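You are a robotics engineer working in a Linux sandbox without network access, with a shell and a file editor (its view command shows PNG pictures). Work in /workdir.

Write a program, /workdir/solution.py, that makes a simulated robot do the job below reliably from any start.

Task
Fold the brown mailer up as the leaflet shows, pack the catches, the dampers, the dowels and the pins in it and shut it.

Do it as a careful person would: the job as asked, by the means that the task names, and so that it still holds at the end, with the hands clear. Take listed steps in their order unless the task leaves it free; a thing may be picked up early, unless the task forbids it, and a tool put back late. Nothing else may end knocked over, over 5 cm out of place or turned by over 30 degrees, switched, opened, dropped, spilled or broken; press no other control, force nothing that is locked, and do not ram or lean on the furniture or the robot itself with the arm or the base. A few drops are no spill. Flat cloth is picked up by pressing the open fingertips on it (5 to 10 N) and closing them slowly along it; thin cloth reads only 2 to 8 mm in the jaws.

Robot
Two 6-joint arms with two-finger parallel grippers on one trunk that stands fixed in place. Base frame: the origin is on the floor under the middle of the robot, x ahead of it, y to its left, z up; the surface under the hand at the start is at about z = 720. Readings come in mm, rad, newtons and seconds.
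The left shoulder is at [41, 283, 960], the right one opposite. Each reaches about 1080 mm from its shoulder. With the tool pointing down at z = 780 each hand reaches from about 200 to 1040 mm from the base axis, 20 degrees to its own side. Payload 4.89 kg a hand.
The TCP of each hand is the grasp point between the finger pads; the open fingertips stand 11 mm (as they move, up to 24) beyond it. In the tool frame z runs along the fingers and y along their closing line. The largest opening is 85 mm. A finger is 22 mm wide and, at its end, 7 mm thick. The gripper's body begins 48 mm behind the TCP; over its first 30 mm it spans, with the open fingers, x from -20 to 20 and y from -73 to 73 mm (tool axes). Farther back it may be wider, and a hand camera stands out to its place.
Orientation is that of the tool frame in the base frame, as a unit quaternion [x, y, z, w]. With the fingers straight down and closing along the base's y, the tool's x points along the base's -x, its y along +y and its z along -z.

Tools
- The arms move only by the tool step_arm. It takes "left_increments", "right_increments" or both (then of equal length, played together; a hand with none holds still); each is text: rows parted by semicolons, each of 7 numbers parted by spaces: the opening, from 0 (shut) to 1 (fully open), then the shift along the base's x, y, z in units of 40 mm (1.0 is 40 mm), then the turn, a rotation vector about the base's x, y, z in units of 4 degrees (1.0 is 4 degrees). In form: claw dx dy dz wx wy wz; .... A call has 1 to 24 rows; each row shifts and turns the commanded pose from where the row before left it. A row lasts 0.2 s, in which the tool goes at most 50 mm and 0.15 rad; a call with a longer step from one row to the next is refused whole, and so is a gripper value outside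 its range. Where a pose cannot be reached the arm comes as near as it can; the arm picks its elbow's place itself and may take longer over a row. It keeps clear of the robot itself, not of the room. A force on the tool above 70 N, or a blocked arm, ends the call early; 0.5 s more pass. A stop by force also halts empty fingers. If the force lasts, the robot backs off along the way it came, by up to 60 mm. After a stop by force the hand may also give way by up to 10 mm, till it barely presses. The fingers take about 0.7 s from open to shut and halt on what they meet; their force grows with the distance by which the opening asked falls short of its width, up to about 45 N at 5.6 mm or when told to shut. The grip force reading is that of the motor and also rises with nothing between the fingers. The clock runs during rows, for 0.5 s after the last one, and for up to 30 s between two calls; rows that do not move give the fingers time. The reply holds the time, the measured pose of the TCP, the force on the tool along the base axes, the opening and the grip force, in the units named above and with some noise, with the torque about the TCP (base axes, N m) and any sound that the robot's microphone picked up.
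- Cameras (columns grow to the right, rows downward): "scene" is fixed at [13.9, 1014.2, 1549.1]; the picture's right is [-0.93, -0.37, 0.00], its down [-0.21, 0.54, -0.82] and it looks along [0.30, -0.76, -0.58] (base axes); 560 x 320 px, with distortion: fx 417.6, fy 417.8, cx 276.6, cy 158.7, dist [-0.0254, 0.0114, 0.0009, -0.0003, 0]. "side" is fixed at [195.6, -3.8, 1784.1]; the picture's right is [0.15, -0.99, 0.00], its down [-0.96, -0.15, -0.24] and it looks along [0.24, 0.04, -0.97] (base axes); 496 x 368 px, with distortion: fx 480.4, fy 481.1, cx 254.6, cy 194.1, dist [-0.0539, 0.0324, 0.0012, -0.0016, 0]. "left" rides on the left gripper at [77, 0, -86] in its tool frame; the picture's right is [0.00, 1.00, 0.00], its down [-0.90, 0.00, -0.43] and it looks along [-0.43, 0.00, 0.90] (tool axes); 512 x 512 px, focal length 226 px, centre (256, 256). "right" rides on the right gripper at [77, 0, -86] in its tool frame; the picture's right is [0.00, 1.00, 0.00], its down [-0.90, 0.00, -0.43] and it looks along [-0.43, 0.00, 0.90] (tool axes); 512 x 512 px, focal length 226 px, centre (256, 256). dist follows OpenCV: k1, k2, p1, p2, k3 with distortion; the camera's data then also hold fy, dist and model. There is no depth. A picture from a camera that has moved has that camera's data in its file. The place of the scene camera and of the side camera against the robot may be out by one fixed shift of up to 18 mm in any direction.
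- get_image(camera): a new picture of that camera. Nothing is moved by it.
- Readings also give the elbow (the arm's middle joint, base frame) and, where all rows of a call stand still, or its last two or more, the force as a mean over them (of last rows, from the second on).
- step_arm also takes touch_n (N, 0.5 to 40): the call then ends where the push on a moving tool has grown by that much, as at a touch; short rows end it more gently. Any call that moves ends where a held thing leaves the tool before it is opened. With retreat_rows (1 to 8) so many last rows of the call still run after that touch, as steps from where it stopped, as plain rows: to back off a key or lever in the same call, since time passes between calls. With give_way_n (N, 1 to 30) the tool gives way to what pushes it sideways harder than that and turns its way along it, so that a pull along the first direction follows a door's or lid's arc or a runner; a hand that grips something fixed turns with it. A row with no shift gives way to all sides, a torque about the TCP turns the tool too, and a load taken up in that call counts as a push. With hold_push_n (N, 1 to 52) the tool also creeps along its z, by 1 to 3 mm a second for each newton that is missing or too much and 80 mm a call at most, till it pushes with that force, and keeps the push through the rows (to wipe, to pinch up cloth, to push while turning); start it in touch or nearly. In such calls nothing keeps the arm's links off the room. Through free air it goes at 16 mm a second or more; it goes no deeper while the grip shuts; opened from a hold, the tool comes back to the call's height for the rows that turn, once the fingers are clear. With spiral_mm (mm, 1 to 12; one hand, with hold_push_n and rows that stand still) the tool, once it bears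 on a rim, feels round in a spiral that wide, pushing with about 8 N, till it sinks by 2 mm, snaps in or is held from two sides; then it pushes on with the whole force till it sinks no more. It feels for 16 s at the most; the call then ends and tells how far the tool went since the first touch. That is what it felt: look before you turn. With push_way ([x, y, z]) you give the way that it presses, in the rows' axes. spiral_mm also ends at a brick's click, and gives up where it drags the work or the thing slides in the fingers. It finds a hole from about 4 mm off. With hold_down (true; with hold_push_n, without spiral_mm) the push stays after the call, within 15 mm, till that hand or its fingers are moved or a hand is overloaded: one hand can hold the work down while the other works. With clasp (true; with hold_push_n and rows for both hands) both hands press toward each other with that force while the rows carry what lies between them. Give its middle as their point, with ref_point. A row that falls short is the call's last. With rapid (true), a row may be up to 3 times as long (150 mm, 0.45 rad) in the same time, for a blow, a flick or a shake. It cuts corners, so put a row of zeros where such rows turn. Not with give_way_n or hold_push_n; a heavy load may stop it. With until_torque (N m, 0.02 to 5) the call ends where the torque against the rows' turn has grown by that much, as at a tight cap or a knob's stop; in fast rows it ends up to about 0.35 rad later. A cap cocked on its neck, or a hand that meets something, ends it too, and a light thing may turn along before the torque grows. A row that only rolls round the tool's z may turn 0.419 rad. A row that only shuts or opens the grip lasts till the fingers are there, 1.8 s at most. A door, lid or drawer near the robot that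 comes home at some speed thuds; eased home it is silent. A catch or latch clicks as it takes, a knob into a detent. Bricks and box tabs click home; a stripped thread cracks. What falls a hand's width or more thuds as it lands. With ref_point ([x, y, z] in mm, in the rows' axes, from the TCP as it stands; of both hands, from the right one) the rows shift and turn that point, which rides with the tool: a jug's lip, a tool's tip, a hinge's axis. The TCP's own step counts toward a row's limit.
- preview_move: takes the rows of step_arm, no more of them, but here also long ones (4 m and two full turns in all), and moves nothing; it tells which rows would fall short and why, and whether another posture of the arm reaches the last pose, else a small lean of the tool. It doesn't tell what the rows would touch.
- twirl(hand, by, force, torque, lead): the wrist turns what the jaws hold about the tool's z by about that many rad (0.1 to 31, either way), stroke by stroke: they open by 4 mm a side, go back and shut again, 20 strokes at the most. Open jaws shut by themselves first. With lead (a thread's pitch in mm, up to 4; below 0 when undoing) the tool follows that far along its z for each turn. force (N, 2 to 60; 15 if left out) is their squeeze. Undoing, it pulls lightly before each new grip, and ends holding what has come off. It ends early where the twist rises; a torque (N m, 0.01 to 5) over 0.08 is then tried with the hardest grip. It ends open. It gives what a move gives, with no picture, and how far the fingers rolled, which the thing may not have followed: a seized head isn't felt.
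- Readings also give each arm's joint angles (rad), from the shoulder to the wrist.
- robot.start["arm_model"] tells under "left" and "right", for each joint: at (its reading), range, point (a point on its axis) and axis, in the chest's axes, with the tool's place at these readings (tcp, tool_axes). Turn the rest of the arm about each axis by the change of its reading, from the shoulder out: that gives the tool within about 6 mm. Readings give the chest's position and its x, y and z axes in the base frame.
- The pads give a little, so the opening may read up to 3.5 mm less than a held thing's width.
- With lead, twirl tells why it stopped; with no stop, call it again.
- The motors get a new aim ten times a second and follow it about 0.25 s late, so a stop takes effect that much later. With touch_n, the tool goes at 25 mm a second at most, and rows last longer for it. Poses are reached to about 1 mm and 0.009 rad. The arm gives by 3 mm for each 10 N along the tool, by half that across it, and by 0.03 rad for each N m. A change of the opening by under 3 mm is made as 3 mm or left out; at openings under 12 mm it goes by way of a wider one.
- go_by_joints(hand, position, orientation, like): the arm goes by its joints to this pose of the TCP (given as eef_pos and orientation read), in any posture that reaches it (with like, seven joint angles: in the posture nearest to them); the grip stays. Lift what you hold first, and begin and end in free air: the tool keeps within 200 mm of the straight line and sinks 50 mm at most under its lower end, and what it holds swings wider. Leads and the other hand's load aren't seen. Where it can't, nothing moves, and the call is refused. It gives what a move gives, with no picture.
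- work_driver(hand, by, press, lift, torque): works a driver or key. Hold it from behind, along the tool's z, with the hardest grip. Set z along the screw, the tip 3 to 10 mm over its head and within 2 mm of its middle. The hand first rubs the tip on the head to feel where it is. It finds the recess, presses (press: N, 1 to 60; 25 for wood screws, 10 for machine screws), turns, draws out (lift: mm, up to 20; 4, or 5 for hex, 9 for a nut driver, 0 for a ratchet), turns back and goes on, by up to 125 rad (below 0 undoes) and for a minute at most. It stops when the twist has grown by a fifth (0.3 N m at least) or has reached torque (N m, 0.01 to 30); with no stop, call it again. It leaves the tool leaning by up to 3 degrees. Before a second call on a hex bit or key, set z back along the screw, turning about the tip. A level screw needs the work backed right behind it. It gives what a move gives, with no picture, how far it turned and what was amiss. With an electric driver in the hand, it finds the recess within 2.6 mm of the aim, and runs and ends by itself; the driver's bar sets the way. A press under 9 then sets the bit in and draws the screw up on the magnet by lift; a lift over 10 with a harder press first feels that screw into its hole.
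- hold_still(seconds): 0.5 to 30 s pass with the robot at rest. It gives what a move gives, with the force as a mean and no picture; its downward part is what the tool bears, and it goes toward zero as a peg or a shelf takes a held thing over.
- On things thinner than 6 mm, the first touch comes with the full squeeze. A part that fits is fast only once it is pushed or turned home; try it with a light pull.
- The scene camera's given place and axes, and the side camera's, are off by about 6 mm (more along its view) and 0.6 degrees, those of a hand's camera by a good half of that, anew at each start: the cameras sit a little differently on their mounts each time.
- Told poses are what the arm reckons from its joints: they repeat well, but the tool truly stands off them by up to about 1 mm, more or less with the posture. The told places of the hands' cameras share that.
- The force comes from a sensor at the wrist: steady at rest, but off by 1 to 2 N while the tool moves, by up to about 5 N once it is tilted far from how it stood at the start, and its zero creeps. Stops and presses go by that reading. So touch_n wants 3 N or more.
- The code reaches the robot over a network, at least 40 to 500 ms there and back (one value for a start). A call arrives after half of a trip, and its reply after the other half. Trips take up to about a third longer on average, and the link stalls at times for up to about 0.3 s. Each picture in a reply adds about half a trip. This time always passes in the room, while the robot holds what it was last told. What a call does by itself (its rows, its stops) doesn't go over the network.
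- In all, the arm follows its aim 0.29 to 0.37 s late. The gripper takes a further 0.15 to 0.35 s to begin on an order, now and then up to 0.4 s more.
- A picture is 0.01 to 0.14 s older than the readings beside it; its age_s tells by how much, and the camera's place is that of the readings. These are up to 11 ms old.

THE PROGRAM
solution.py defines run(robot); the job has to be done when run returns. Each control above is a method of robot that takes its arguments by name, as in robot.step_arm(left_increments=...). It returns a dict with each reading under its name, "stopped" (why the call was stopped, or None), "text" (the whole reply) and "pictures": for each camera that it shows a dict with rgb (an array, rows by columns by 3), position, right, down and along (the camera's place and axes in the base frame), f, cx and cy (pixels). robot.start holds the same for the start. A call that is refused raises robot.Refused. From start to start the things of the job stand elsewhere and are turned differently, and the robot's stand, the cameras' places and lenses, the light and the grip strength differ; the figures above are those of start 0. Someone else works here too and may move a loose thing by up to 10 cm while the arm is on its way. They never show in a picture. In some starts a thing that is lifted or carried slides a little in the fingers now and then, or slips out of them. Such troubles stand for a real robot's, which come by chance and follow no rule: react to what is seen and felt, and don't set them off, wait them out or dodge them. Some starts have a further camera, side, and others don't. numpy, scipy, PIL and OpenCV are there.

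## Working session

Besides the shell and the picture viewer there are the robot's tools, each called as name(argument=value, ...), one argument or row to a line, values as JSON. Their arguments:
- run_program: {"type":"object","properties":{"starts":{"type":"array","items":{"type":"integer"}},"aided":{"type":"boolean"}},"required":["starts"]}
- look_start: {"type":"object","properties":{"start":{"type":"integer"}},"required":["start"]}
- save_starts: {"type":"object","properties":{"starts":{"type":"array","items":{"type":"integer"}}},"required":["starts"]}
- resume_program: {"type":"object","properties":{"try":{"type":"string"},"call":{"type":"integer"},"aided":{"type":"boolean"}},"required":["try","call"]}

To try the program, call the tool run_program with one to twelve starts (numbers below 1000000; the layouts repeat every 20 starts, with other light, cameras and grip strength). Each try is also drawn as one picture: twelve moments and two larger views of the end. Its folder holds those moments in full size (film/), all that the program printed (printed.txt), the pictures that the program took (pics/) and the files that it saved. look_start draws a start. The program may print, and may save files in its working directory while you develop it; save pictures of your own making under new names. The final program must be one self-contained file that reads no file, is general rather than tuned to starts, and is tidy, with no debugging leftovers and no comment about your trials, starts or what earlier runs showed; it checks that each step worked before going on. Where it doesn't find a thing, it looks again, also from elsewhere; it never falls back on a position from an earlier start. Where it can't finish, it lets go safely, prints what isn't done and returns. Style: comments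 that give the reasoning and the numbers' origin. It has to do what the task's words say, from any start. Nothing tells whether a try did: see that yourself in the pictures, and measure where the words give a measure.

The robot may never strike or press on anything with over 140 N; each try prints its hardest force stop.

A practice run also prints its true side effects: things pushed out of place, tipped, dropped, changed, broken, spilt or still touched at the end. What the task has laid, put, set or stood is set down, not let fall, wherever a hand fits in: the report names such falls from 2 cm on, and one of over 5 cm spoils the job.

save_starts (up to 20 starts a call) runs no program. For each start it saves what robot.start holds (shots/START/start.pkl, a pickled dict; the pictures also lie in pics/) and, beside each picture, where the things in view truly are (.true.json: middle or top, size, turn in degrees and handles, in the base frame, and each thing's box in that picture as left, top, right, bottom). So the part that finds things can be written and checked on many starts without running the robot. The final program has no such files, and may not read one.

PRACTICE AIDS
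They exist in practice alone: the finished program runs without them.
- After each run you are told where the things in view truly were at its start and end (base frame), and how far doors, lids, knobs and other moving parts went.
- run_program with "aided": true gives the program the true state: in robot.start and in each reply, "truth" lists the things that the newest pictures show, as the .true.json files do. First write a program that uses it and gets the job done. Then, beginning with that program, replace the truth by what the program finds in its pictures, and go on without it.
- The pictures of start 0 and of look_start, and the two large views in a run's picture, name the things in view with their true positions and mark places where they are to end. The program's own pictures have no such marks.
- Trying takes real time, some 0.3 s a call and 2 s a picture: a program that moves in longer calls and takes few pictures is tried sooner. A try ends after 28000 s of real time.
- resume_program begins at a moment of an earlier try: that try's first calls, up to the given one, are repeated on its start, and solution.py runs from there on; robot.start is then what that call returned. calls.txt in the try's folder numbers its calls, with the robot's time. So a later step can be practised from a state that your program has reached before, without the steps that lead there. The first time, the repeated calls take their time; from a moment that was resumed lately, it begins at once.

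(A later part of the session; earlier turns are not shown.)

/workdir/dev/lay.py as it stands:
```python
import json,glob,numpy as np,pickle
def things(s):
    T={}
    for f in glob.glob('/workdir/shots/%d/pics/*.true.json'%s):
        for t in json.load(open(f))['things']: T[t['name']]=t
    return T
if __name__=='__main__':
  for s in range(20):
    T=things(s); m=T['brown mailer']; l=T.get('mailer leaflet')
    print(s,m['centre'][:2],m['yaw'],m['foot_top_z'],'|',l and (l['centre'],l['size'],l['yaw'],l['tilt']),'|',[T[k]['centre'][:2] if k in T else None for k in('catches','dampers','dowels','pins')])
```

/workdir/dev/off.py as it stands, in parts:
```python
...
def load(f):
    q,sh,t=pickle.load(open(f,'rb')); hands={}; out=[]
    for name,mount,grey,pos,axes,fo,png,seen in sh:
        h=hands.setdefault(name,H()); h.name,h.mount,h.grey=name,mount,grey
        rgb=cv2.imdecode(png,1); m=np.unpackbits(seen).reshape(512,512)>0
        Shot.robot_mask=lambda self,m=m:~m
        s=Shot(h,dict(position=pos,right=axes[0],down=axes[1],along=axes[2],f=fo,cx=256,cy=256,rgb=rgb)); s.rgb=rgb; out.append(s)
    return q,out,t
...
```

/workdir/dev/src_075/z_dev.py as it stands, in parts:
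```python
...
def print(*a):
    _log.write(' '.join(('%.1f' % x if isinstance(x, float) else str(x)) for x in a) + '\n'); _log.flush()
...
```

View /tmp/v.png

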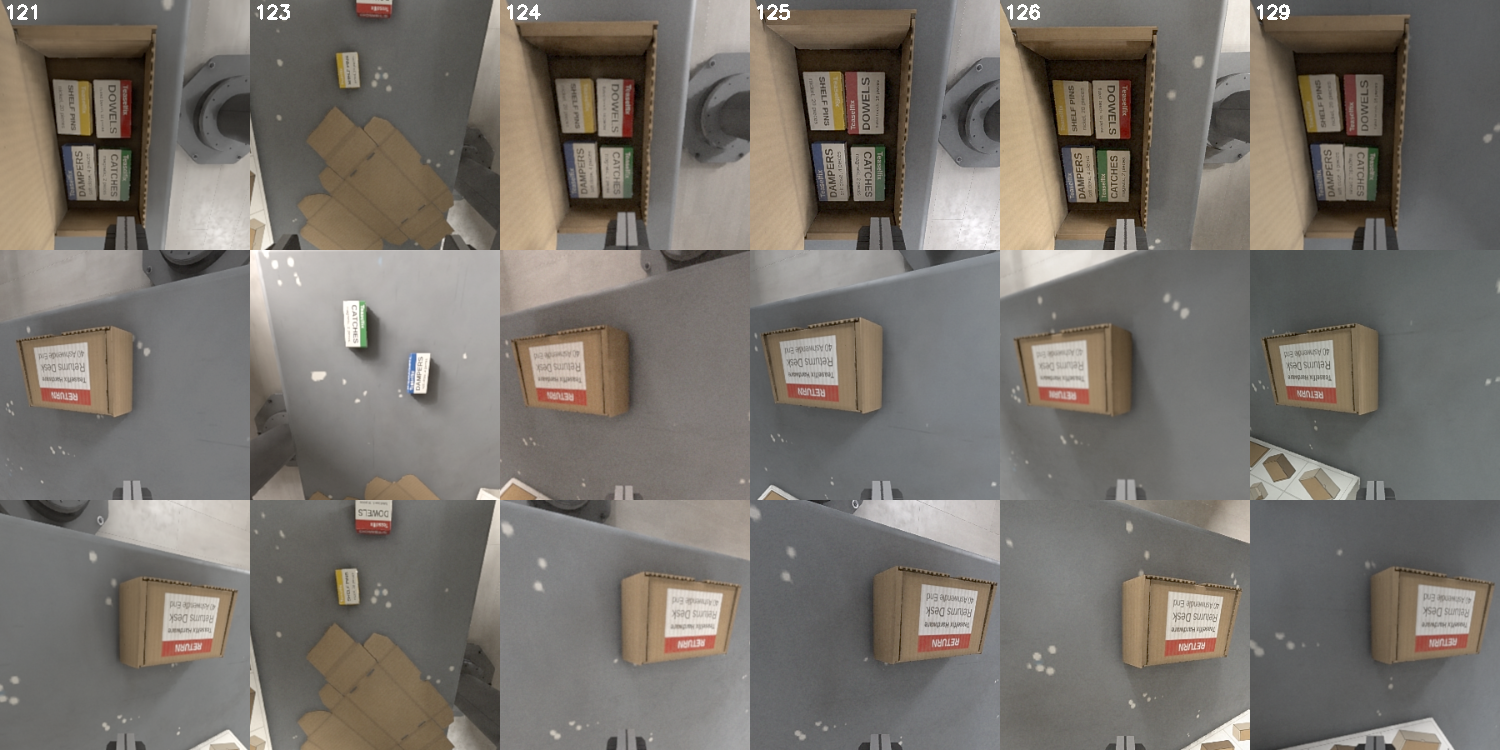

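View /workdir/runs/079_start123/film.png

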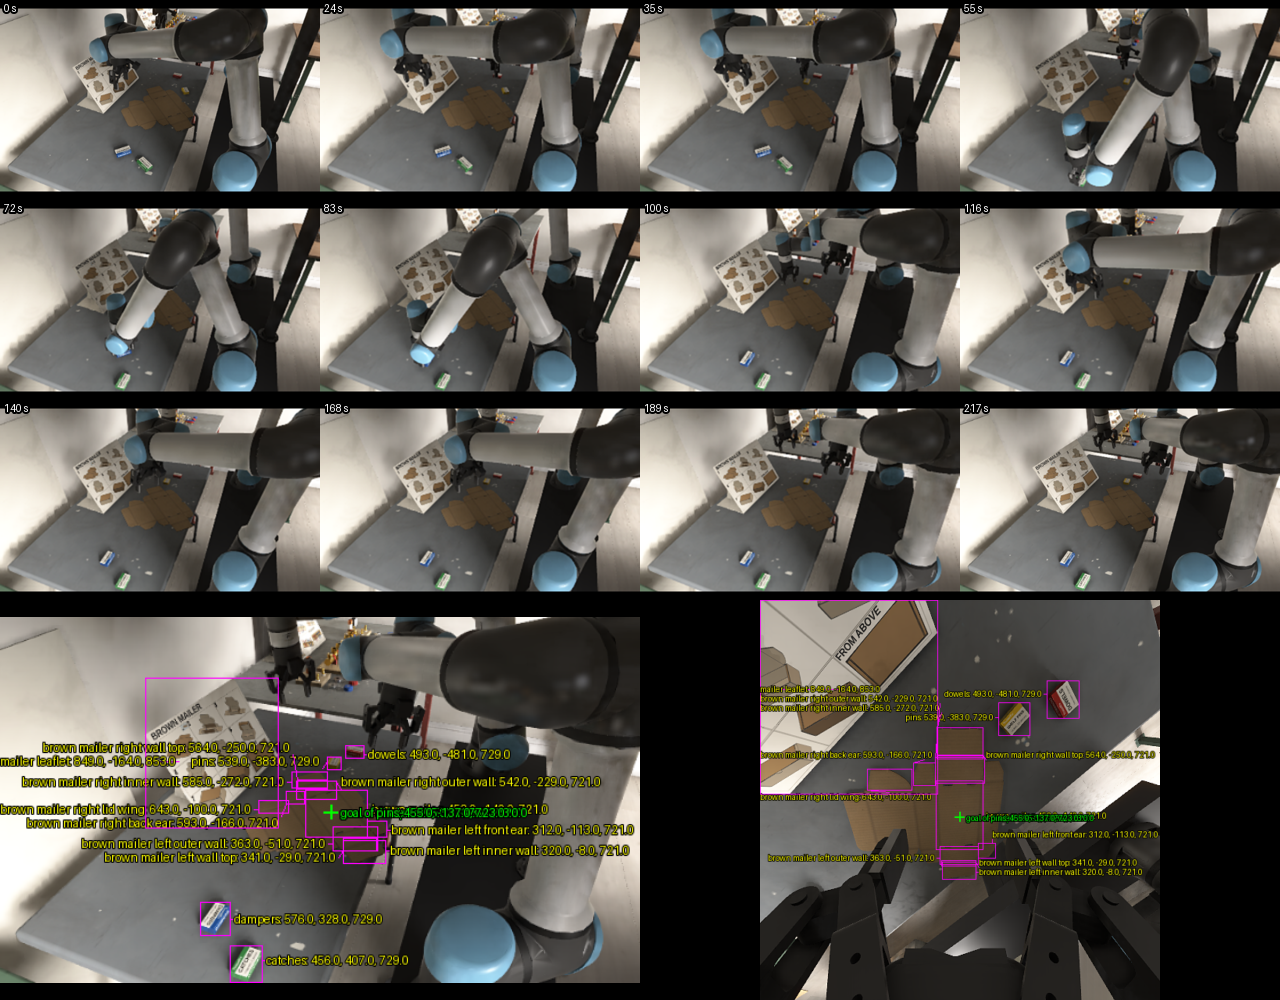

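```bash
cd /workdir; cat src/z_dev.py; cat src/mk.py; cat src/log.sh; python3 src/mk.py to 2
```

```text
# ================================================================ DEV
import pickle, base64, zlib, time, traceback
_log = open('log.txt', 'w')
def print(*a):
    _log.write(' '.join(('%.1f' % x if isinstance(x, float) else str(x)) for x in a) + '\n'); _log.flush()
np.set_printoptions(suppress=True, precision=1, linewidth=200)
JOB = []; SIDE = [True]; CALLS = [0]; SEEN = {}; NEW = set(); AIDED = [False]; NPIC = [0]
class Spy:
    def __init__(self, robot): self.robot = robot; self.start = robot.start; self.Refused = robot.Refused
    def step_arm(self, **k): CALLS[0] += 1; NEW.clear(); return self.robot.step_arm(**k)
    def get_image(self, **k):
        CALLS[0] += 1; r = self.robot.get_image(**k); t = r.get('truth') or []
        for x in (t['things'] if isinstance(t, dict) else t): SEEN[x['name']] = x; NEW.add(x['name']); AIDED[0] = True
        return r
def note(r):
    odd = [l for l in r['text'].split('\n') if l and not l.startswith(('t:', 'left_', 'right_', 'chest', 'left joints', 'right joints', 'stops so'))]
    if odd: print('NOTE #%d' % CALLS[0], re.sub(r'; the commanded pose.*?("|\')', '', str(odd)).replace('the force on the tool changed by as much as was asked', 'touch').replace('stopped in row ', 'r')[:160])
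def short(n): return ''.join(w[0] for w in n.replace('brown mailer ', '').split()).upper()
def abbr(k): return k[0].upper() + k[1] if isinstance(k, str) else 'LR'[k[1] > 0] + ''.join(w[0] for w in k[0].split())
def true_pose():
    a = []; b = []
    for (n, k), p in TRUTHPTS.items():
        t = SEEN.get(('brown mailer ' + n).strip())
        if t and t['name'] in NEW and ((n, k) == ('', 'centre') or k == 'pivot' and n.endswith(('outer wall', 'front wall', 'back wall')) or FLAT[0]):
            q = t['handles'][0] if k == 'h' else t[k]; a.append(complex(*p)); b.append(complex(*q[:2]))
    m = SEEN.get('brown mailer')
    if len(a) < 3: return m and m['name'] in NEW and (*m['centre'][:2], m['yaw'])
    a = np.array(a); b = np.array(b); r = ((b - b.mean()) * np.conj(a - a.mean())).sum(); r /= abs(r); o = b.mean() - r * a.mean()
    return o.real, o.imag, np.degrees(np.angle(r))
FLAT = [True]; LASTEST = {}; LASTTRU = {}
def trace(job, tag, tally, shots, state=None):
    q = state or job.state; FLAT[0] = not any(v for k, v in q.items() if k not in ('x', 'y', 'yaw'))
    t = true_pose() if AIDED[0] else None
    err = t and vec(*Frame(*t).into(Frame.of(q).origin)[:2], wrap(q['yaw'] - t[2]))
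    est = ' '.join('%s%.0f' % (abbr(k), v) for k, v in q.items() if k not in ('x', 'y', 'yaw') and abs(v) > 6 and v != 90 and abs(v - LASTEST.get(k, 0)) > 5); LASTEST.update(q)
    tru = ' '.join('%s%.0f' % (short(n), SEEN[n]['now']) for n in sorted(NEW) if abs(SEEN[n].get('now', 0) - LASTTRU.get(n, 0)) > 3); LASTTRU.update({n: SEEN[n].get('now', 0) for n in NEW})
    print('#%d' % CALLS[0], tag, vec(q['x'], q['y'], q['yaw']), 'ag %.2f' % agreement(tally), '' if err is None else err, est, tru and '| ' + tru)
    ims = []
    for sh in shots[-4:]:
        im = sh.rgb.copy(); im[~sh.seen] = im[~sh.seen] * .7 + (0, 0, 40)
        for o in MAILER.outlines(q): cv2.polylines(im, [np.round(16 * np.clip(sh.project(o), -2000, 2000)).astype('i4')], True, (0, 255, 255), 1, cv2.LINE_AA, 4)
        ims.append(im[:400])
    cv2.imwrite('fit_%03d.jpg' % CALLS[0], np.hstack(ims)[:, :, ::-1])
    pickle.dump((q, [(sh.hand.name, sh.hand.mount, sh.hand.grey, sh.position, sh.axes, sh.f, cv2.imencode('.png', sh.rgb)[1], np.packbits(sh.seen)) for sh in shots], {n: SEEN[n] for n in NEW}), open('fit_%03d.pkl' % CALLS[0], 'wb'))
def trace_carton(job, c, tag=""):
    t = SEEN.get(c.name) if c.name in NEW else None
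    print('#%d' % CALLS[0], tag + c.name, 'top %g' % c.top, job.box.into(c.frame.origin)[:2].round(), round(wrap(c.state['yaw'] - job.box.yaw)), 'q %.2f %.2f' % c.quality, vec(*c.frame.into(t['centre']), wrap(t['yaw'] - c.state['yaw']), t['tilt']) if t else '')
def rep(h, X, tag=''):
    print('  ' + h.name[0], tag, h.at(X) - h.aim(X), 'F', h.force(X).round(), h.width)
def dump(o):
    if isinstance(o, (Hand, Frame, Table, Carton)): return (type(o).__name__, {k: dump(v) for k, v in vars(o).items() if k not in ('rig', 'label', 'probes')})
    return o
def checkpoint(job, i, name):
    print('== %d' % i, name, 'at call', CALLS[0])
    d = {k: dump(v) for k, v in vars(job).items() if k not in ('rig', 'left', 'right', 'hands', 'cartons', 'holder')}
    pickle.dump((CALLS[0], d, [dump(h) for h in job.hands], [c.state for c in job.cartons], job.holder and job.holder.name), open('cp_%d.pkl' % i, 'wb'))
def restore(job):
    if not RESUME: SIDE[0] = 'side' in job.rig.last['pictures']; return 0
    try: job.rig.robot.robot.get_image(camera='side'); CALLS_EXTRA = 1
    except job.rig.robot.Refused: SIDE[0] = False; CALLS_EXTRA = 0
    AIDED[0] = 'truth' in job.rig.last
    def make(o):
        if isinstance(o, tuple) and o and o[0] in ('Frame', 'Table'):
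            x = object.__new__(globals()[o[0]]); vars(x).update({k: make(v) for k, v in o[1].items()}); return x
        return o
    CALLS[0], d, hands, cs, holder = pickle.loads(zlib.decompress(base64.b64decode(RESUME[1])))
    vars(job).update({k: make(v) for k, v in d.items() if k != 'packed'}); CALLS[0] += CALLS_EXTRA
    for h, (_, v) in zip(job.hands, hands): vars(h).update(v)
    for c, s in zip(job.cartons, cs): c.state = s
    job.holder = holder and getattr(job, holder)
    return RESUME[0]
def peek(job, tag, *cams):
    if not AIDED[0]: return
    job.rig.run()
    for c in cams or ('side', 'scene'):
        if c != 'side' or SIDE[0]: job.rig.robot.get_image(camera=c)
    FLAT[0] = job.state.get('back', 0) < 5; t = true_pose()
    print('#%d' % CALLS[0], tag, 'brown mailer' in NEW and SEEN['brown mailer']['tilt'] or '', t and vec(*job.box.into((t[0], t[1], 720))[:2], wrap(t[2] - job.box.yaw)), ' '.join('%s%.0f' % (short(n), SEEN[n]['now']) for n in sorted(NEW) if abs(SEEN[n].get('now', 0) - LASTTRU.get(n, 0)) > 1.5)); LASTTRU.update({n: SEEN[n].get('now', 0) for n in NEW})
FAULT = {}; SKIP = [False]
def fault(job, hand, carton):
    if carton.name not in FAULT: return
    xf = FAULT.pop(carton.name); box = job.box
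    k = next(i for i, (p, R, w) in enumerate(hand.path) if abs(box.into(p + R @ hand.point)[0]) < 170 and box.into(p + R @ hand.point)[2] > 77)
    del hand.path[k + 1:]; hand.p, hand.R, _ = hand.path[k]; s = math.copysign(1, hand.aim(box)[0]); x, y = carton.slot
    hand.to(box, (s * xf, -15 + (y + 9) * (165 - xf) / (165 - abs(x)), 78), speed=100).rest()
    hand.wait(3, min(85, carton.length + 12)).settle()
    if not SKIP[0]: need(job.carry(hand, carton), 'lost (injected)')
    hand.to(box, (-hand.side * 50, -30, 150), -90 + 90 * hand.side, (0, 0), 0, END, rate=40).settle()
    job.rig.shoot(hand); peek(job, 'drop')
    t = SEEN[carton.name]; print('DROP', carton.name, xf, carton.name in NEW, box.into(t['centre']), t['tilt'], wrap(t['yaw'] - box.yaw))
    hand.to(box, (hand.side * 230, -30, 190), -90, speed=220, rate=40)
    return True
def margin(hand, poses):
    m = min(math.dist((p - 266 * R[:, 2])[:2], (60, -420 * hand.side)) for p, R, w in poses)
    if m < 297: print('TIGHT #%d' % (CALLS[0] + 1), hand.name, m)
# mk.py [final] | [from RUN STAGE] [to STAGE]
import sys,glob,pickle,base64,zlib,re,py_compile
a=sys.argv[1:]; P='/workdir/src/'
s=''.join(open(f).read() for f in sorted(glob.glob(P+'[a-e]_*.py')))
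if 'final' in a: s=''.join(l for l in s.splitlines(True) if not l.rstrip().endswith('#D'))
else:
    s+=open(P+'z_dev.py').read()+'TRUTHPTS = %r\n'%{k:tuple(map(float,v.round(1))) for k,v in pickle.load(open('/workdir/dev/truthpts.pkl','rb')).items()}
    r=None
    if 'from' in a:
        run,i=a[a.index('from')+1:][:2]; d=sorted(glob.glob('/workdir/runs/%s*'%run))[-1]; raw=open(d+'/cp_%s.pkl'%i,'rb').read()
        r=(int(i),base64.b64encode(zlib.compress(raw))); print('resume',d.split('/')[-1],'call',pickle.loads(raw)[0])
    s+='RESUME = %r\nSTOP = %d\n'%(r,int(a[a.index('to')+1]) if 'to' in a else 99)
open('/workdir/solution.py','w').write(s); py_compile.compile('/workdir/solution.py',doraise=True)
# log.sh [RUN-prefix] [v|from-stage] : logs of the last (or given) run; without v only what is unusual
r=${1:-$(ls /workdir/runs | tail -1 | cut -d_ -f1)}
for d in /workdir/runs/${r}*; do echo "--- $(basename $d)"; sed -E 's/\.0?([], ])/\1/g; s/([^ ])  +/\1 /g; s/\[ +/[/g' $d/log.txt | cut -c1-190 | if [ "$2" = v ]; then cat; elif [ -n "$2" ]; then sed -n "/^== $2 /,\$p"; else grep -vE "^  [lr] |^== |left the tool|click, click|^grip|^sag|^shows .* (1|0.[5-9])|touch|ag (0\.[89]|1)|^park|^stroke|^table|^bench| q (0\.[7-9]|1)|^\[.*\[\]|^\[.* 12 ?\] 0$|rock 2[123] |^SNAG$|deeper .*RWT(9[5-9]|10)|clamp .*IW1[01]|bent .*TF1(0[89]|1)| in .*L6"; fi; done
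```

run_program(
  starts=[123],
)

```text
start 123: the program ran to its end; ended at 247 s after 113 calls; force stops 0; side effects: none; picture: runs/080_start123/film.png
truly, at the start (base frame, mm): brown mailer middle [453.0, -140.0, 721.0], turned -45.0 degrees; catches middle [408.0, 297.0, 729.0], turned -27.0 degrees; brown mailer inside top [455.0, -137.0, 723.0], turned -45.0 degrees; dampers middle [530.0, 266.0, 729.0], turned 44.0 degrees; dowels middle [493.0, -481.0, 729.0], turned -1.0 degrees; pins middle [392.0, -318.0, 729.0], turned -58.0 degrees; brown mailer tuck flap middle [620.0, 29.0, 721.0], turned to -0.0 degrees (shut 90.0, open 0.0); brown mailer left lid wing middle [491.0, 51.0, 721.0], turned to 0.0 degrees (shut 90.0, open 0.0); brown mailer lid middle [567.0, -25.0, 721.0], turned to -0.0 degrees (shut 90.0, open 0.0); brown mailer left back ear middle [425.0, 1.0, 721.0], turned to 0.0 degrees (shut 90.0, open 0.0); brown mailer back wall middle [510.0, -82.0, 721.0], turned to -0.0 degrees (shut 90.0, open 0.0); brown mailer right lid wing middle [643.0, -100.0, 721.0], turned to 0.0 degrees (shut 90.0, open 0.0); brown mailer right inner wall middle [585.0, -272.0, 721.0], turned to 0.0 degrees (shut 90.0, open 0.0); brown mailer right back ear middle [593.0, -166.0, 721.0], turned to 0.0 degrees (shut 90.0, open 0.0); brown mailer left outer wall middle [363.0, -51.0, 721.0], turned to -0.0 degrees (shut 90.0, open 0.0); brown mailer right wall top middle [564.0, -250.0, 721.0], turned to 0.0 degrees (shut 90.0, open 0.0)
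truly, at the end (base frame, mm): brown mailer middle [453.0, -140.0, 721.0], turned -45.0 degrees; catches middle [458.0, 408.0, 729.0], turned -90.0 degrees; brown mailer inside top [455.0, -137.0, 723.0], turned -45.0 degrees; dampers middle [578.0, 327.0, 729.0], turned 90.0 degrees; dowels middle [493.0, -481.0, 729.0], turned -1.0 degrees; pins middle [560.0, -392.0, 729.0], turned -89.0 degrees; brown mailer left wall top middle [341.0, -29.0, 721.0], turned to 0.0 degrees (shut 90.0, open 0.0); brown mailer left inner wall middle [320.0, -8.0, 721.0], turned to 0.0 degrees (shut 90.0, open 0.0); brown mailer right wall top middle [564.0, -250.0, 721.0], turned to 0.0 degrees (shut 90.0, open 0.0); brown mailer right inner wall middle [585.0, -272.0, 721.0], turned to 0.0 degrees (shut 90.0, open 0.0); brown mailer right back ear middle [593.0, -166.0, 721.0], turned to 0.0 degrees (shut 90.0, open 0.0); brown mailer left front ear middle [312.0, -113.0, 721.0], turned to -0.0 degrees (shut 90.0, open 0.0); brown mailer left outer wall middle [363.0, -51.0, 721.0], turned to -0.0 degrees (shut 90.0, open 0.0); brown mailer right outer wall middle [542.0, -229.0, 721.0], turned to -0.0 degrees (shut 90.0, open 0.0); brown mailer right lid wing middle [643.0, -100.0, 721.0], turned to 0.0 degrees (shut 90.0, open 0.0); mailer leaflet middle [849.0, -164.0, 853.0], turned -94.0 degrees
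truly, parts that move: brown mailer tuck flap turns from 90 (shut) to 0 (open) degrees: -0 at the start, -0 to -0 on the way, -0 at the end; brown mailer left lid wing turns from 90 (shut) to 0 (open) degrees: 0 at the start, 0 to 0 on the way, 0 at the end; brown mailer lid turns from 90 (shut) to 0 (open) degrees: -0 at the start, -0 to -0 on the way, -0 at the end; brown mailer left back ear turns from 90 (shut) to 0 (open) degrees: 0 at the start, 0 to 0 on the way, 0 at the end; brown mailer back wall turns from 90 (shut) to 0 (open) degrees: -0 at the start, -0 to -0 on the way, -0 at the end; brown mailer right lid wing turns from 90 (shut) to 0 (open) degrees: 0 at the start, 0 to 0 on the way, 0 at the end; brown mailer right inner wall turns from 90 (shut) to 0 (open) degrees: 0 at the start, 0 to 0 on the way, 0 at the end; brown mailer right back ear turns from 90 (shut) to 0 (open) degrees: 0 at the start, 0 to 0 on the way, 0 at the end
```

```bash
cd /workdir; cut -c1-330 runs/080_start123/log.txt | head -50
```

```text
== 0 finding the things at call 0
#10 survey [ 453.4 -139.7  -45.1] ag 0.99   
[ 1.1 -5.6  2.5  0.1 -0.2  0.4] [ 2.  -2.1  7.6 -0.1  0.4 -0. ] 303.0 510.0 -687.0 [ 756. -150.   -5.] []
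bench 472.0 0.0 27.9
== 1 laying the blank ready at call 10
#12 pins top 18 [  81. -170.] -14 q 0.94 0.92 
park pins [ 390.2 -317.6] [ 558. -392.] 0
grip pins 52.5 33.7
#22 catches top 18 [-341.  278.] 18 q 0.93 0.91 
park catches [409.4 298. ] [458. 408.] 0
grip catches 66.0 34.0
NOTE #26 ['r13 (left hand): the held thing left the tool]
#29 dampers top 18 [-233.  341.] 89 q 0.92 0.94 
park dampers [530.5 265.9] [578. 328.] 0
grip dampers 70.0 34.4
#39 review [ 452.9 -140.5  -45.1] ag 0.99   
#42 catches top 18 [-372.  354.] -25 q 0.91 0.94 
park catches [441.4 373.3] [458. 408.] 0
grip catches 66.0 34.2
#52 review [ 452.9 -140.4  -45.2] ag 0.99   
stroke (-1, -1, 0) 16 [472.  -0. -90.]
NOTE #54 ['left hand out of reach, approached as far as the arm can: row 10 (row 10: joint 6 at its end (1 is at the shoulder); short by 9.0 mm and 0.087 rad)']
laying the blank ready: a pose was out of reach
SNAG
#65 review [ 453.3 -140.2  -45.1] ag 0.99   
stroke (-1, -1, 0) 16 [472.  -0. -90.]
NOTE #67 ['left hand out of reach, approached as far as the arm can: row 10 (row 10: joint 6 at its end (1 is at the shoulder); short by 9.0 mm and 0.087 rad)']
laying the blank ready: a pose was out of reach
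SNAG
#78 review [ 453.  -140.3  -45.1] ag 0.99   
stroke (-1, -1, 0) 16 [472.  -0. -90.]
NOTE #80 ['left hand out of reach, approached as far as the arm can: row 10 (row 10: joint 6 at its end (1 is at the shoulder); short by 9.0 mm and 0.087 rad)']
laying the blank ready: a pose was out of reach
SNAG
#91 review [ 453.2 -140.3  -45.1] ag 0.99   
stroke (-1, -1, 0) 16 [472.  -0. -90.]
NOTE #93 ['left hand out of reach, approached as far as the arm can: row 10 (row 10: joint 6 at its end (1 is at the shoulder); short by 9.0 mm and 0.087 rad)']
laying the blank ready: a pose was out of reach
SNAG
#104 review [ 453.3 -140.2  -45.1] ag 0.99   
stroke (-1, -1, 0) 16 [472.  -0. -90.]
NOTE #106 ['left hand out of reach, approached as far as the arm can: row 10 (row 10: joint 6 at its end (1 is at the shoulder); short by 9.0 mm and 0.087 rad)']
laying the blank ready: a pose was out of reach
SNAG
Not done: laying the blank ready, raising the back and front walls, folding the left ears, folding the right ears, raising the right side, raising the left side, locking the right side, locking the left side, packing the catches, packing the dampers, packing the dowels, packing the pins, folding the wings and the flap, shutting 
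```

```bash
cd /workdir; python3 - <<'E'
import pickle,glob,numpy as np
np.set_printoptions(precision=3,suppress=True)
s=pickle.load(open('shots/3/start.pkl','rb'))
print([k for k in s])
for h in ('left','right'):
    m=s['arm_model'][h]
    print(h,m if not isinstance(m,dict) else '')
    if isinstance(m,dict):
        for k,v in m.items():
            if isinstance(v,list) and v and isinstance(v[0],dict):
                for j in v: print('  ',j)
            else: print(k,v)
    print(s[h+'_joint angles'], s[h+'_eef_pos'])
for d in sorted(glob.glob('shots/*/start.pkl'),key=lambda p:int(p.split('/')[1])):
    s=pickle.load(open(d,'rb')); print(d, s['chest position'], s['left_joint angles'], s['right_joint angles'])
E
ls dev; grep -n "joints allow" -r runs/*/log.txt | head -3
```

```text
['stopped', 'text', 't', 'left_eef_pos', 'left_orientation', 'left_ft_force', 'left_ft_torque', 'left_width', 'left_grasp_force', 'left_joint angles', 'left_elbow', 'right_eef_pos', 'right_orientation', 'right_ft_force', 'right_ft_torque', 'right_width', 'right_grasp_force', 'right_joint angles', 'right_elbow', 'chest position', 'chest axes', 'pictures', 'arm_model']
left 
at [0.34191, 0.45553, 0.0, 1.36816, 1.82422, 1.5708, 0.34261]
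range [[-2.96706, 2.96706], [-1.65806, 1.95477], [0.0, 0.0], [0.03491, 2.86234], [-1.15192, 4.76475], [-2.96706, 2.96706], [-3.05433, 3.05433]]
point [[60.0, 420.0, 0.0], [13.7, 290.0, 0.0], [13.7, 290.0, 0.0], [233.8, 350.7, 381.7], [591.4, 223.4, 283.6], [548.8, 103.8, 283.6], [643.0, 70.2, 183.6]]
axis [[0.0, 0.0, -1.0], [0.3353, 0.9421, 0.0], [0.0, 0.0, 0.0], [0.3353, 0.9421, 0.0], [-0.3353, -0.9421, 0.0], [0.9421, -0.3353, 0.0006], [-0.0006, 0.0001, 1.0]]
slides [False, False, False, False, False, False, False]
tcp [643.1, 70.2, 41.6]
tool_axes [[-1.0, -0.0006, -0.0006], [-0.0006, 1.0, -0.0001], [0.0006, -0.0001, -1.0]]
[0.342, 0.456, 0.0, 1.368, 1.824, 1.571, 0.342] [643.1, 70.5, 1001.6]
right 
at [-0.03805, 0.0185, 0.0, 2.00469, 2.02249, 1.57115, -0.03526]
range [[-2.96706, 2.96706], [-1.65806, 1.95477], [0.0, 0.0], [0.03491, 2.86234], [-1.15192, 4.76475], [-2.96706, 2.96706], [-3.05433, 3.05433]]
point [[60.0, -420.0, 0.0], [65.3, -282.1, 0.0], [65.3, -282.1, 0.0], [68.1, -413.3, 424.9], [420.4, -426.7, 253.6], [425.2, -299.8, 253.6], [525.1, -303.7, 153.5]]
axis [[0.0, 0.0, 1.0], [0.038, 0.9993, 0.0], [0.0, 0.0, 0.0], [0.038, 0.9993, 0.0], [-0.038, -0.9993, 0.0], [-0.9993, 0.038, 0.0007], [-0.0007, -0.0004, -1.0]]
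slides [False, False, False, False, False, False, False]
tcp [525.0, -303.7, 11.5]
tool_axes [[-1.0, 0.0028, 0.0007], [0.0028, 1.0, -0.0004], [-0.0007, -0.0004, -1.0]]
[-0.038, 0.019, 0.0, 2.005, 2.023, 1.571, -0.035] [525.0, -303.6, 971.4]
shots/0/start.pkl [0.1, 0.3, 960.2] [0.136, 0.183, 0.0, 1.784, 1.967, 1.571, 0.136] [0.208, 0.086, 0.0, 1.812, 1.897, 1.573, 0.208]
shots/1/start.pkl [0.1, -0.1, 960.1] [-0.059, 0.199, 0.0, 1.562, 1.763, 1.571, -0.059] [0.04, 0.22, 0.0, 1.681, 1.901, 1.571, 0.04]
shots/2/start.pkl [-0.0, 0.2, 960.1] [0.087, 0.304, 0.0, 1.553, 1.857, 1.571, 0.087] [-0.023, 0.183, 0.0, 1.792, 1.976, 1.571, -0.024]
shots/3/start.pkl [-0.0, -0.0, 960.1] [0.342, 0.456, 0.0, 1.368, 1.824, 1.571, 0.342] [-0.038, 0.019, 0.0, 2.005, 2.023, 1.571, -0.035]
shots/4/start.pkl [0.1, 0.1, 960.1] [0.182, 0.194, 0.0, 1.714, 1.908, 1.571, 0.182] [-0.042, -0.049, 0.0, 1.923, 1.874, 1.571, -0.042]
shots/5/start.pkl [-0.0, 0.0, 960.1] [-0.126, 0.225, 0.0, 1.573, 1.796, 1.571, -0.126] [0.014, 0.131, 0.0, 1.646, 1.777, 1.571, 0.016]
shots/6/start.pkl [-0.1, 0.0, 960.0] [-0.047, 0.284, 0.0, 1.618, 1.906, 1.571, -0.045] [0.096, 0.356, 0.0, 1.534, 1.892, 1.571, 0.094]
shots/7/start.pkl [0.0, -0.1, 960.0] [-0.017, 0.319, 0.0, 1.607, 1.929, 1.571, -0.017] [0.286, 0.145, 0.0, 1.646, 1.789, 1.571, 0.286]
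shots/8/start.pkl [0.1, -0.2, 960.1] [0.286, 0.45, 0.0, 1.504, 1.955, 1.571, 0.288] [-0.37, 0.215, 0.0, 1.742, 1.955, 1.571, -0.368]
shots/9/start.pkl [0.2, 0.0, 960.0] [0.201, 0.199, 0.0, 1.651, 1.85, 1.571, 0.202] [-0.134, 0.157, 0.0, 1.754, 1.909, 1.571, -0.136]
shots/10/start.pkl [0.0, 0.0, 960.0] [-0.049, 0.272, 0.0, 1.702, 1.974, 1.571, -0.049] [0.284, 0.14, 0.0, 1.641, 1.78, 1.573, 0.284]
shots/11/start.pkl [-0.1, 0.3, 960.1] [-0.197, 0.169, 0.0, 1.772, 1.939, 1.571, -0.197] [0.291, 0.389, 0.0, 1.436, 1.826, 1.571, 0.291]
shots/12/start.pkl [-0.4, -0.0, 960.0] [0.079, 0.237, 0.0, 1.759, 1.998, 1.571, 0.079] [0.124, 0.182, 0.0, 1.578, 1.759, 1.571, 0.124]
shots/13/start.pkl [-0.0, -0.0, 960.0] [-0.206, 0.103, 0.0, 1.871, 1.974, 1.571, -0.206] [0.185, 0.197, 0.0, 1.688, 1.885, 1.571, 0.185]
shots/14/start.pkl [-0.0, 0.1, 960.1] [0.148, 0.026, 0.0, 1.878, 1.904, 1.571, 0.145] [0.002, 0.222, 0.0, 1.7, 1.922, 1.571, 0.003]
shots/15/start.pkl [-0.0, 0.1, 959.9] [-0.106, 0.365, 0.0, 1.477, 1.841, 1.571, -0.105] [0.098, 0.377, 0.0, 1.471, 1.847, 1.571, 0.099]
shots/16/start.pkl [-0.1, 0.1, 960.1] [0.229, 0.103, 0.0, 1.777, 1.88, 1.571, 0.229] [-0.002, 0.318, 0.0, 1.691, 2.011, 1.571, -0.002]
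shots/17/start.pkl [0.2, 0.2, 960.0] [-0.129, 0.112, 0.0, 1.702, 1.817, 1.569, -0.131] [0.01, 0.435, 0.0, 1.454, 1.888, 1.571, 0.01]
shots/18/start.pkl [0.1, 0.1, 960.0] [0.314, 0.227, 0.0, 1.751, 1.981, 1.571, 0.314] [0.002, 0.243, 0.0, 1.555, 1.796, 1.571, 0.002]
shots/19/start.pkl [-0.0, 0.1, 959.8] [0.14, 0.182, 0.0, 1.819, 2.0, 1.567, 0.14] [-0.131, 0.326, 0.0, 1.398, 1.726, 1.573, -0.133]
base.py
col.py
dbg.py
e1.py
e2.py
e3.py
e4.py
e5.py
e6.py
e7.py
ends.py
final_075.py
geo.py
inbox.py
lay.py
lib.py
log.sh
main.py
mk.sh
off.py
ops.py
ortho.py
see.py
see2.py
src_064
src_071
src_075
sub.py
t1.py
t2.py
t3.py
t4.py
t5.py
t6.py
t7.py
t8.py
t_col.py
t_col2.py
t_lid.py
t_one.py
truthpts.pkl
v.py
runs/005_start1/log.txt:12:left joints allow a turn about the tool's z of: [4.887, -1.047]
runs/037_start15/log.txt:34:right joints allow a turn about the tool's z of: [2.443, -3.491]
runs/037_start15/log.txt:37:['stopped', 'text', 't', 'left_eef_pos', 'left_orientation', 'left_ft_force', 'left_mean force', 'left_ft_torque', 'left_width', 'left_grasp_force', 'left_joint angles', 'left_elbow', 'right_eef_pos', 'right_orientation', 'right_ft_force', 'right_mean force', 'right_ft_torque', 'right_width', 'right_grasp_force', 'right_joint angles', 'right_elbow', "right joints allow a turn about the tool's z of", 'chest position', 'chest axes', 'truth', 'pictures']
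```

```bash
cd /workdir; wc -l dev/off.py dev/lay.py dev/t*.py; cat dev/off.py; head -50 dev/t8.py; grep -h "out of reach" runs/*/log.txt | sed -E 's/.*row [0-9]+: //; s/[0-9.]+ mm and [0-9.]+ rad//' | cut -c1-110 | sort | uniq -c | sort -rn | head -20
```

```text
   22 dev/off.py
   10 dev/lay.py
    9 dev/t1.py
    7 dev/t2.py
   17 dev/t3.py
   17 dev/t4.py
    7 dev/t5.py
   25 dev/t6.py
   16 dev/t7.py
   16 dev/t8.py
   14 dev/t_col.py
    8 dev/t_col2.py
   13 dev/t_lid.py
   15 dev/t_one.py
  196 total
import pickle,glob,sys,os,types
S=''.join(l for f in sorted(glob.glob('/workdir/src/[a-d]_*.py')) for l in open(f) if not l.rstrip().endswith('#D'))
exec(S)
np.set_printoptions(suppress=True,precision=2,linewidth=200)
class H:
    pass
def load(f):
    q,sh,t=pickle.load(open(f,'rb')); hands={}; out=[]
    for name,mount,grey,pos,axes,fo,png,seen in sh:
        h=hands.setdefault(name,H()); h.name,h.mount,h.grey=name,mount,grey
        rgb=cv2.imdecode(png,1); m=np.unpackbits(seen).reshape(512,512)>0
        Shot.robot_mask=lambda self,m=m:~m
        s=Shot(h,dict(position=pos,right=axes[0],down=axes[1],along=axes[2],f=fo,cx=256,cy=256,rgb=rgb)); s.rgb=rgb; out.append(s)
    return q,out,t
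def truth_state(q,t):
    q=dict(q)
    for n,v in t.items():
        if 'now' not in v: continue
        w=n.replace('brown mailer ','').split(); s={'left':-1,'right':1}.get(w[0])
        k={'front wall':'front','back wall':'back','lid':'lid','tuck flap':'flap','outer wall':'outer','wall top':'top','inner wall':'inner','lid wing':'wing'}.get(' '.join(w[1:] if s else w),' '.join(w[1:]))
        q[(k,s) if s else k]=v['now']
    return q
exec(open('/workdir/dev/off.py').read())
done=set()
for f in sorted(glob.glob('/workdir/runs/0[56]*/fit_010.pkl'))[::-1]:
    st=f.split('/')[-2].split('_')[1]
    if st in done: continue
    done.add(st)
    q,sh,t=pickle.load(open(f,'rb')); hands={}; out=[]; old={}
    for name,mount,grey,pos,axes,fo,png,seen in sh:
        if name not in hands: h=hands[name]=H(); h.name,h.mount,h.grey=name,np.zeros(6),None; old[name]=grey
        m=np.unpackbits(seen).reshape(512,512)>0; Shot.robot_mask=lambda self,m=m:~m
        out.append(Shot(hands[name],dict(position=pos,right=axes[0],down=axes[1],along=axes[2],f=fo,cx=256,cy=256,rgb=cv2.imdecode(png,1))))
    state=search_mailer(out,dict(x=540,y=0,yaw=0),260,180)
    state,tally=fit(MAILER,state,PLACE,out,[s.card for s in out],(12,7,4,3,3),calibrate=1)
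    T=Table(out); cs=make_cartons(); ok=[c.find(out,T.places(6)) for c in cs]
    e=Frame.of(q).into(Frame.of(state).origin)[:2]
    print(st,'%.2f'%agreement(tally),e.round(1),T.front,T.left,T.right,T.found,T.leaflet.origin[:2],T.leaflet.yaw,all(ok),np.log([hands[n].grey[1]/old[n][1] for n in hands]))
     10 joint 3 at its end (1 is at the shoulder); short by )']
      6 the arm would meet the robot's body; short by )"]
      6 SNAG shutting the lid: a pose was out of reach.
      5 laying the blank ready: a pose was out of reach
      5 joint 6 at its end (1 is at the shoulder); short by )']
      3 SNAG packing the dowels: a pose was out of reach.
```

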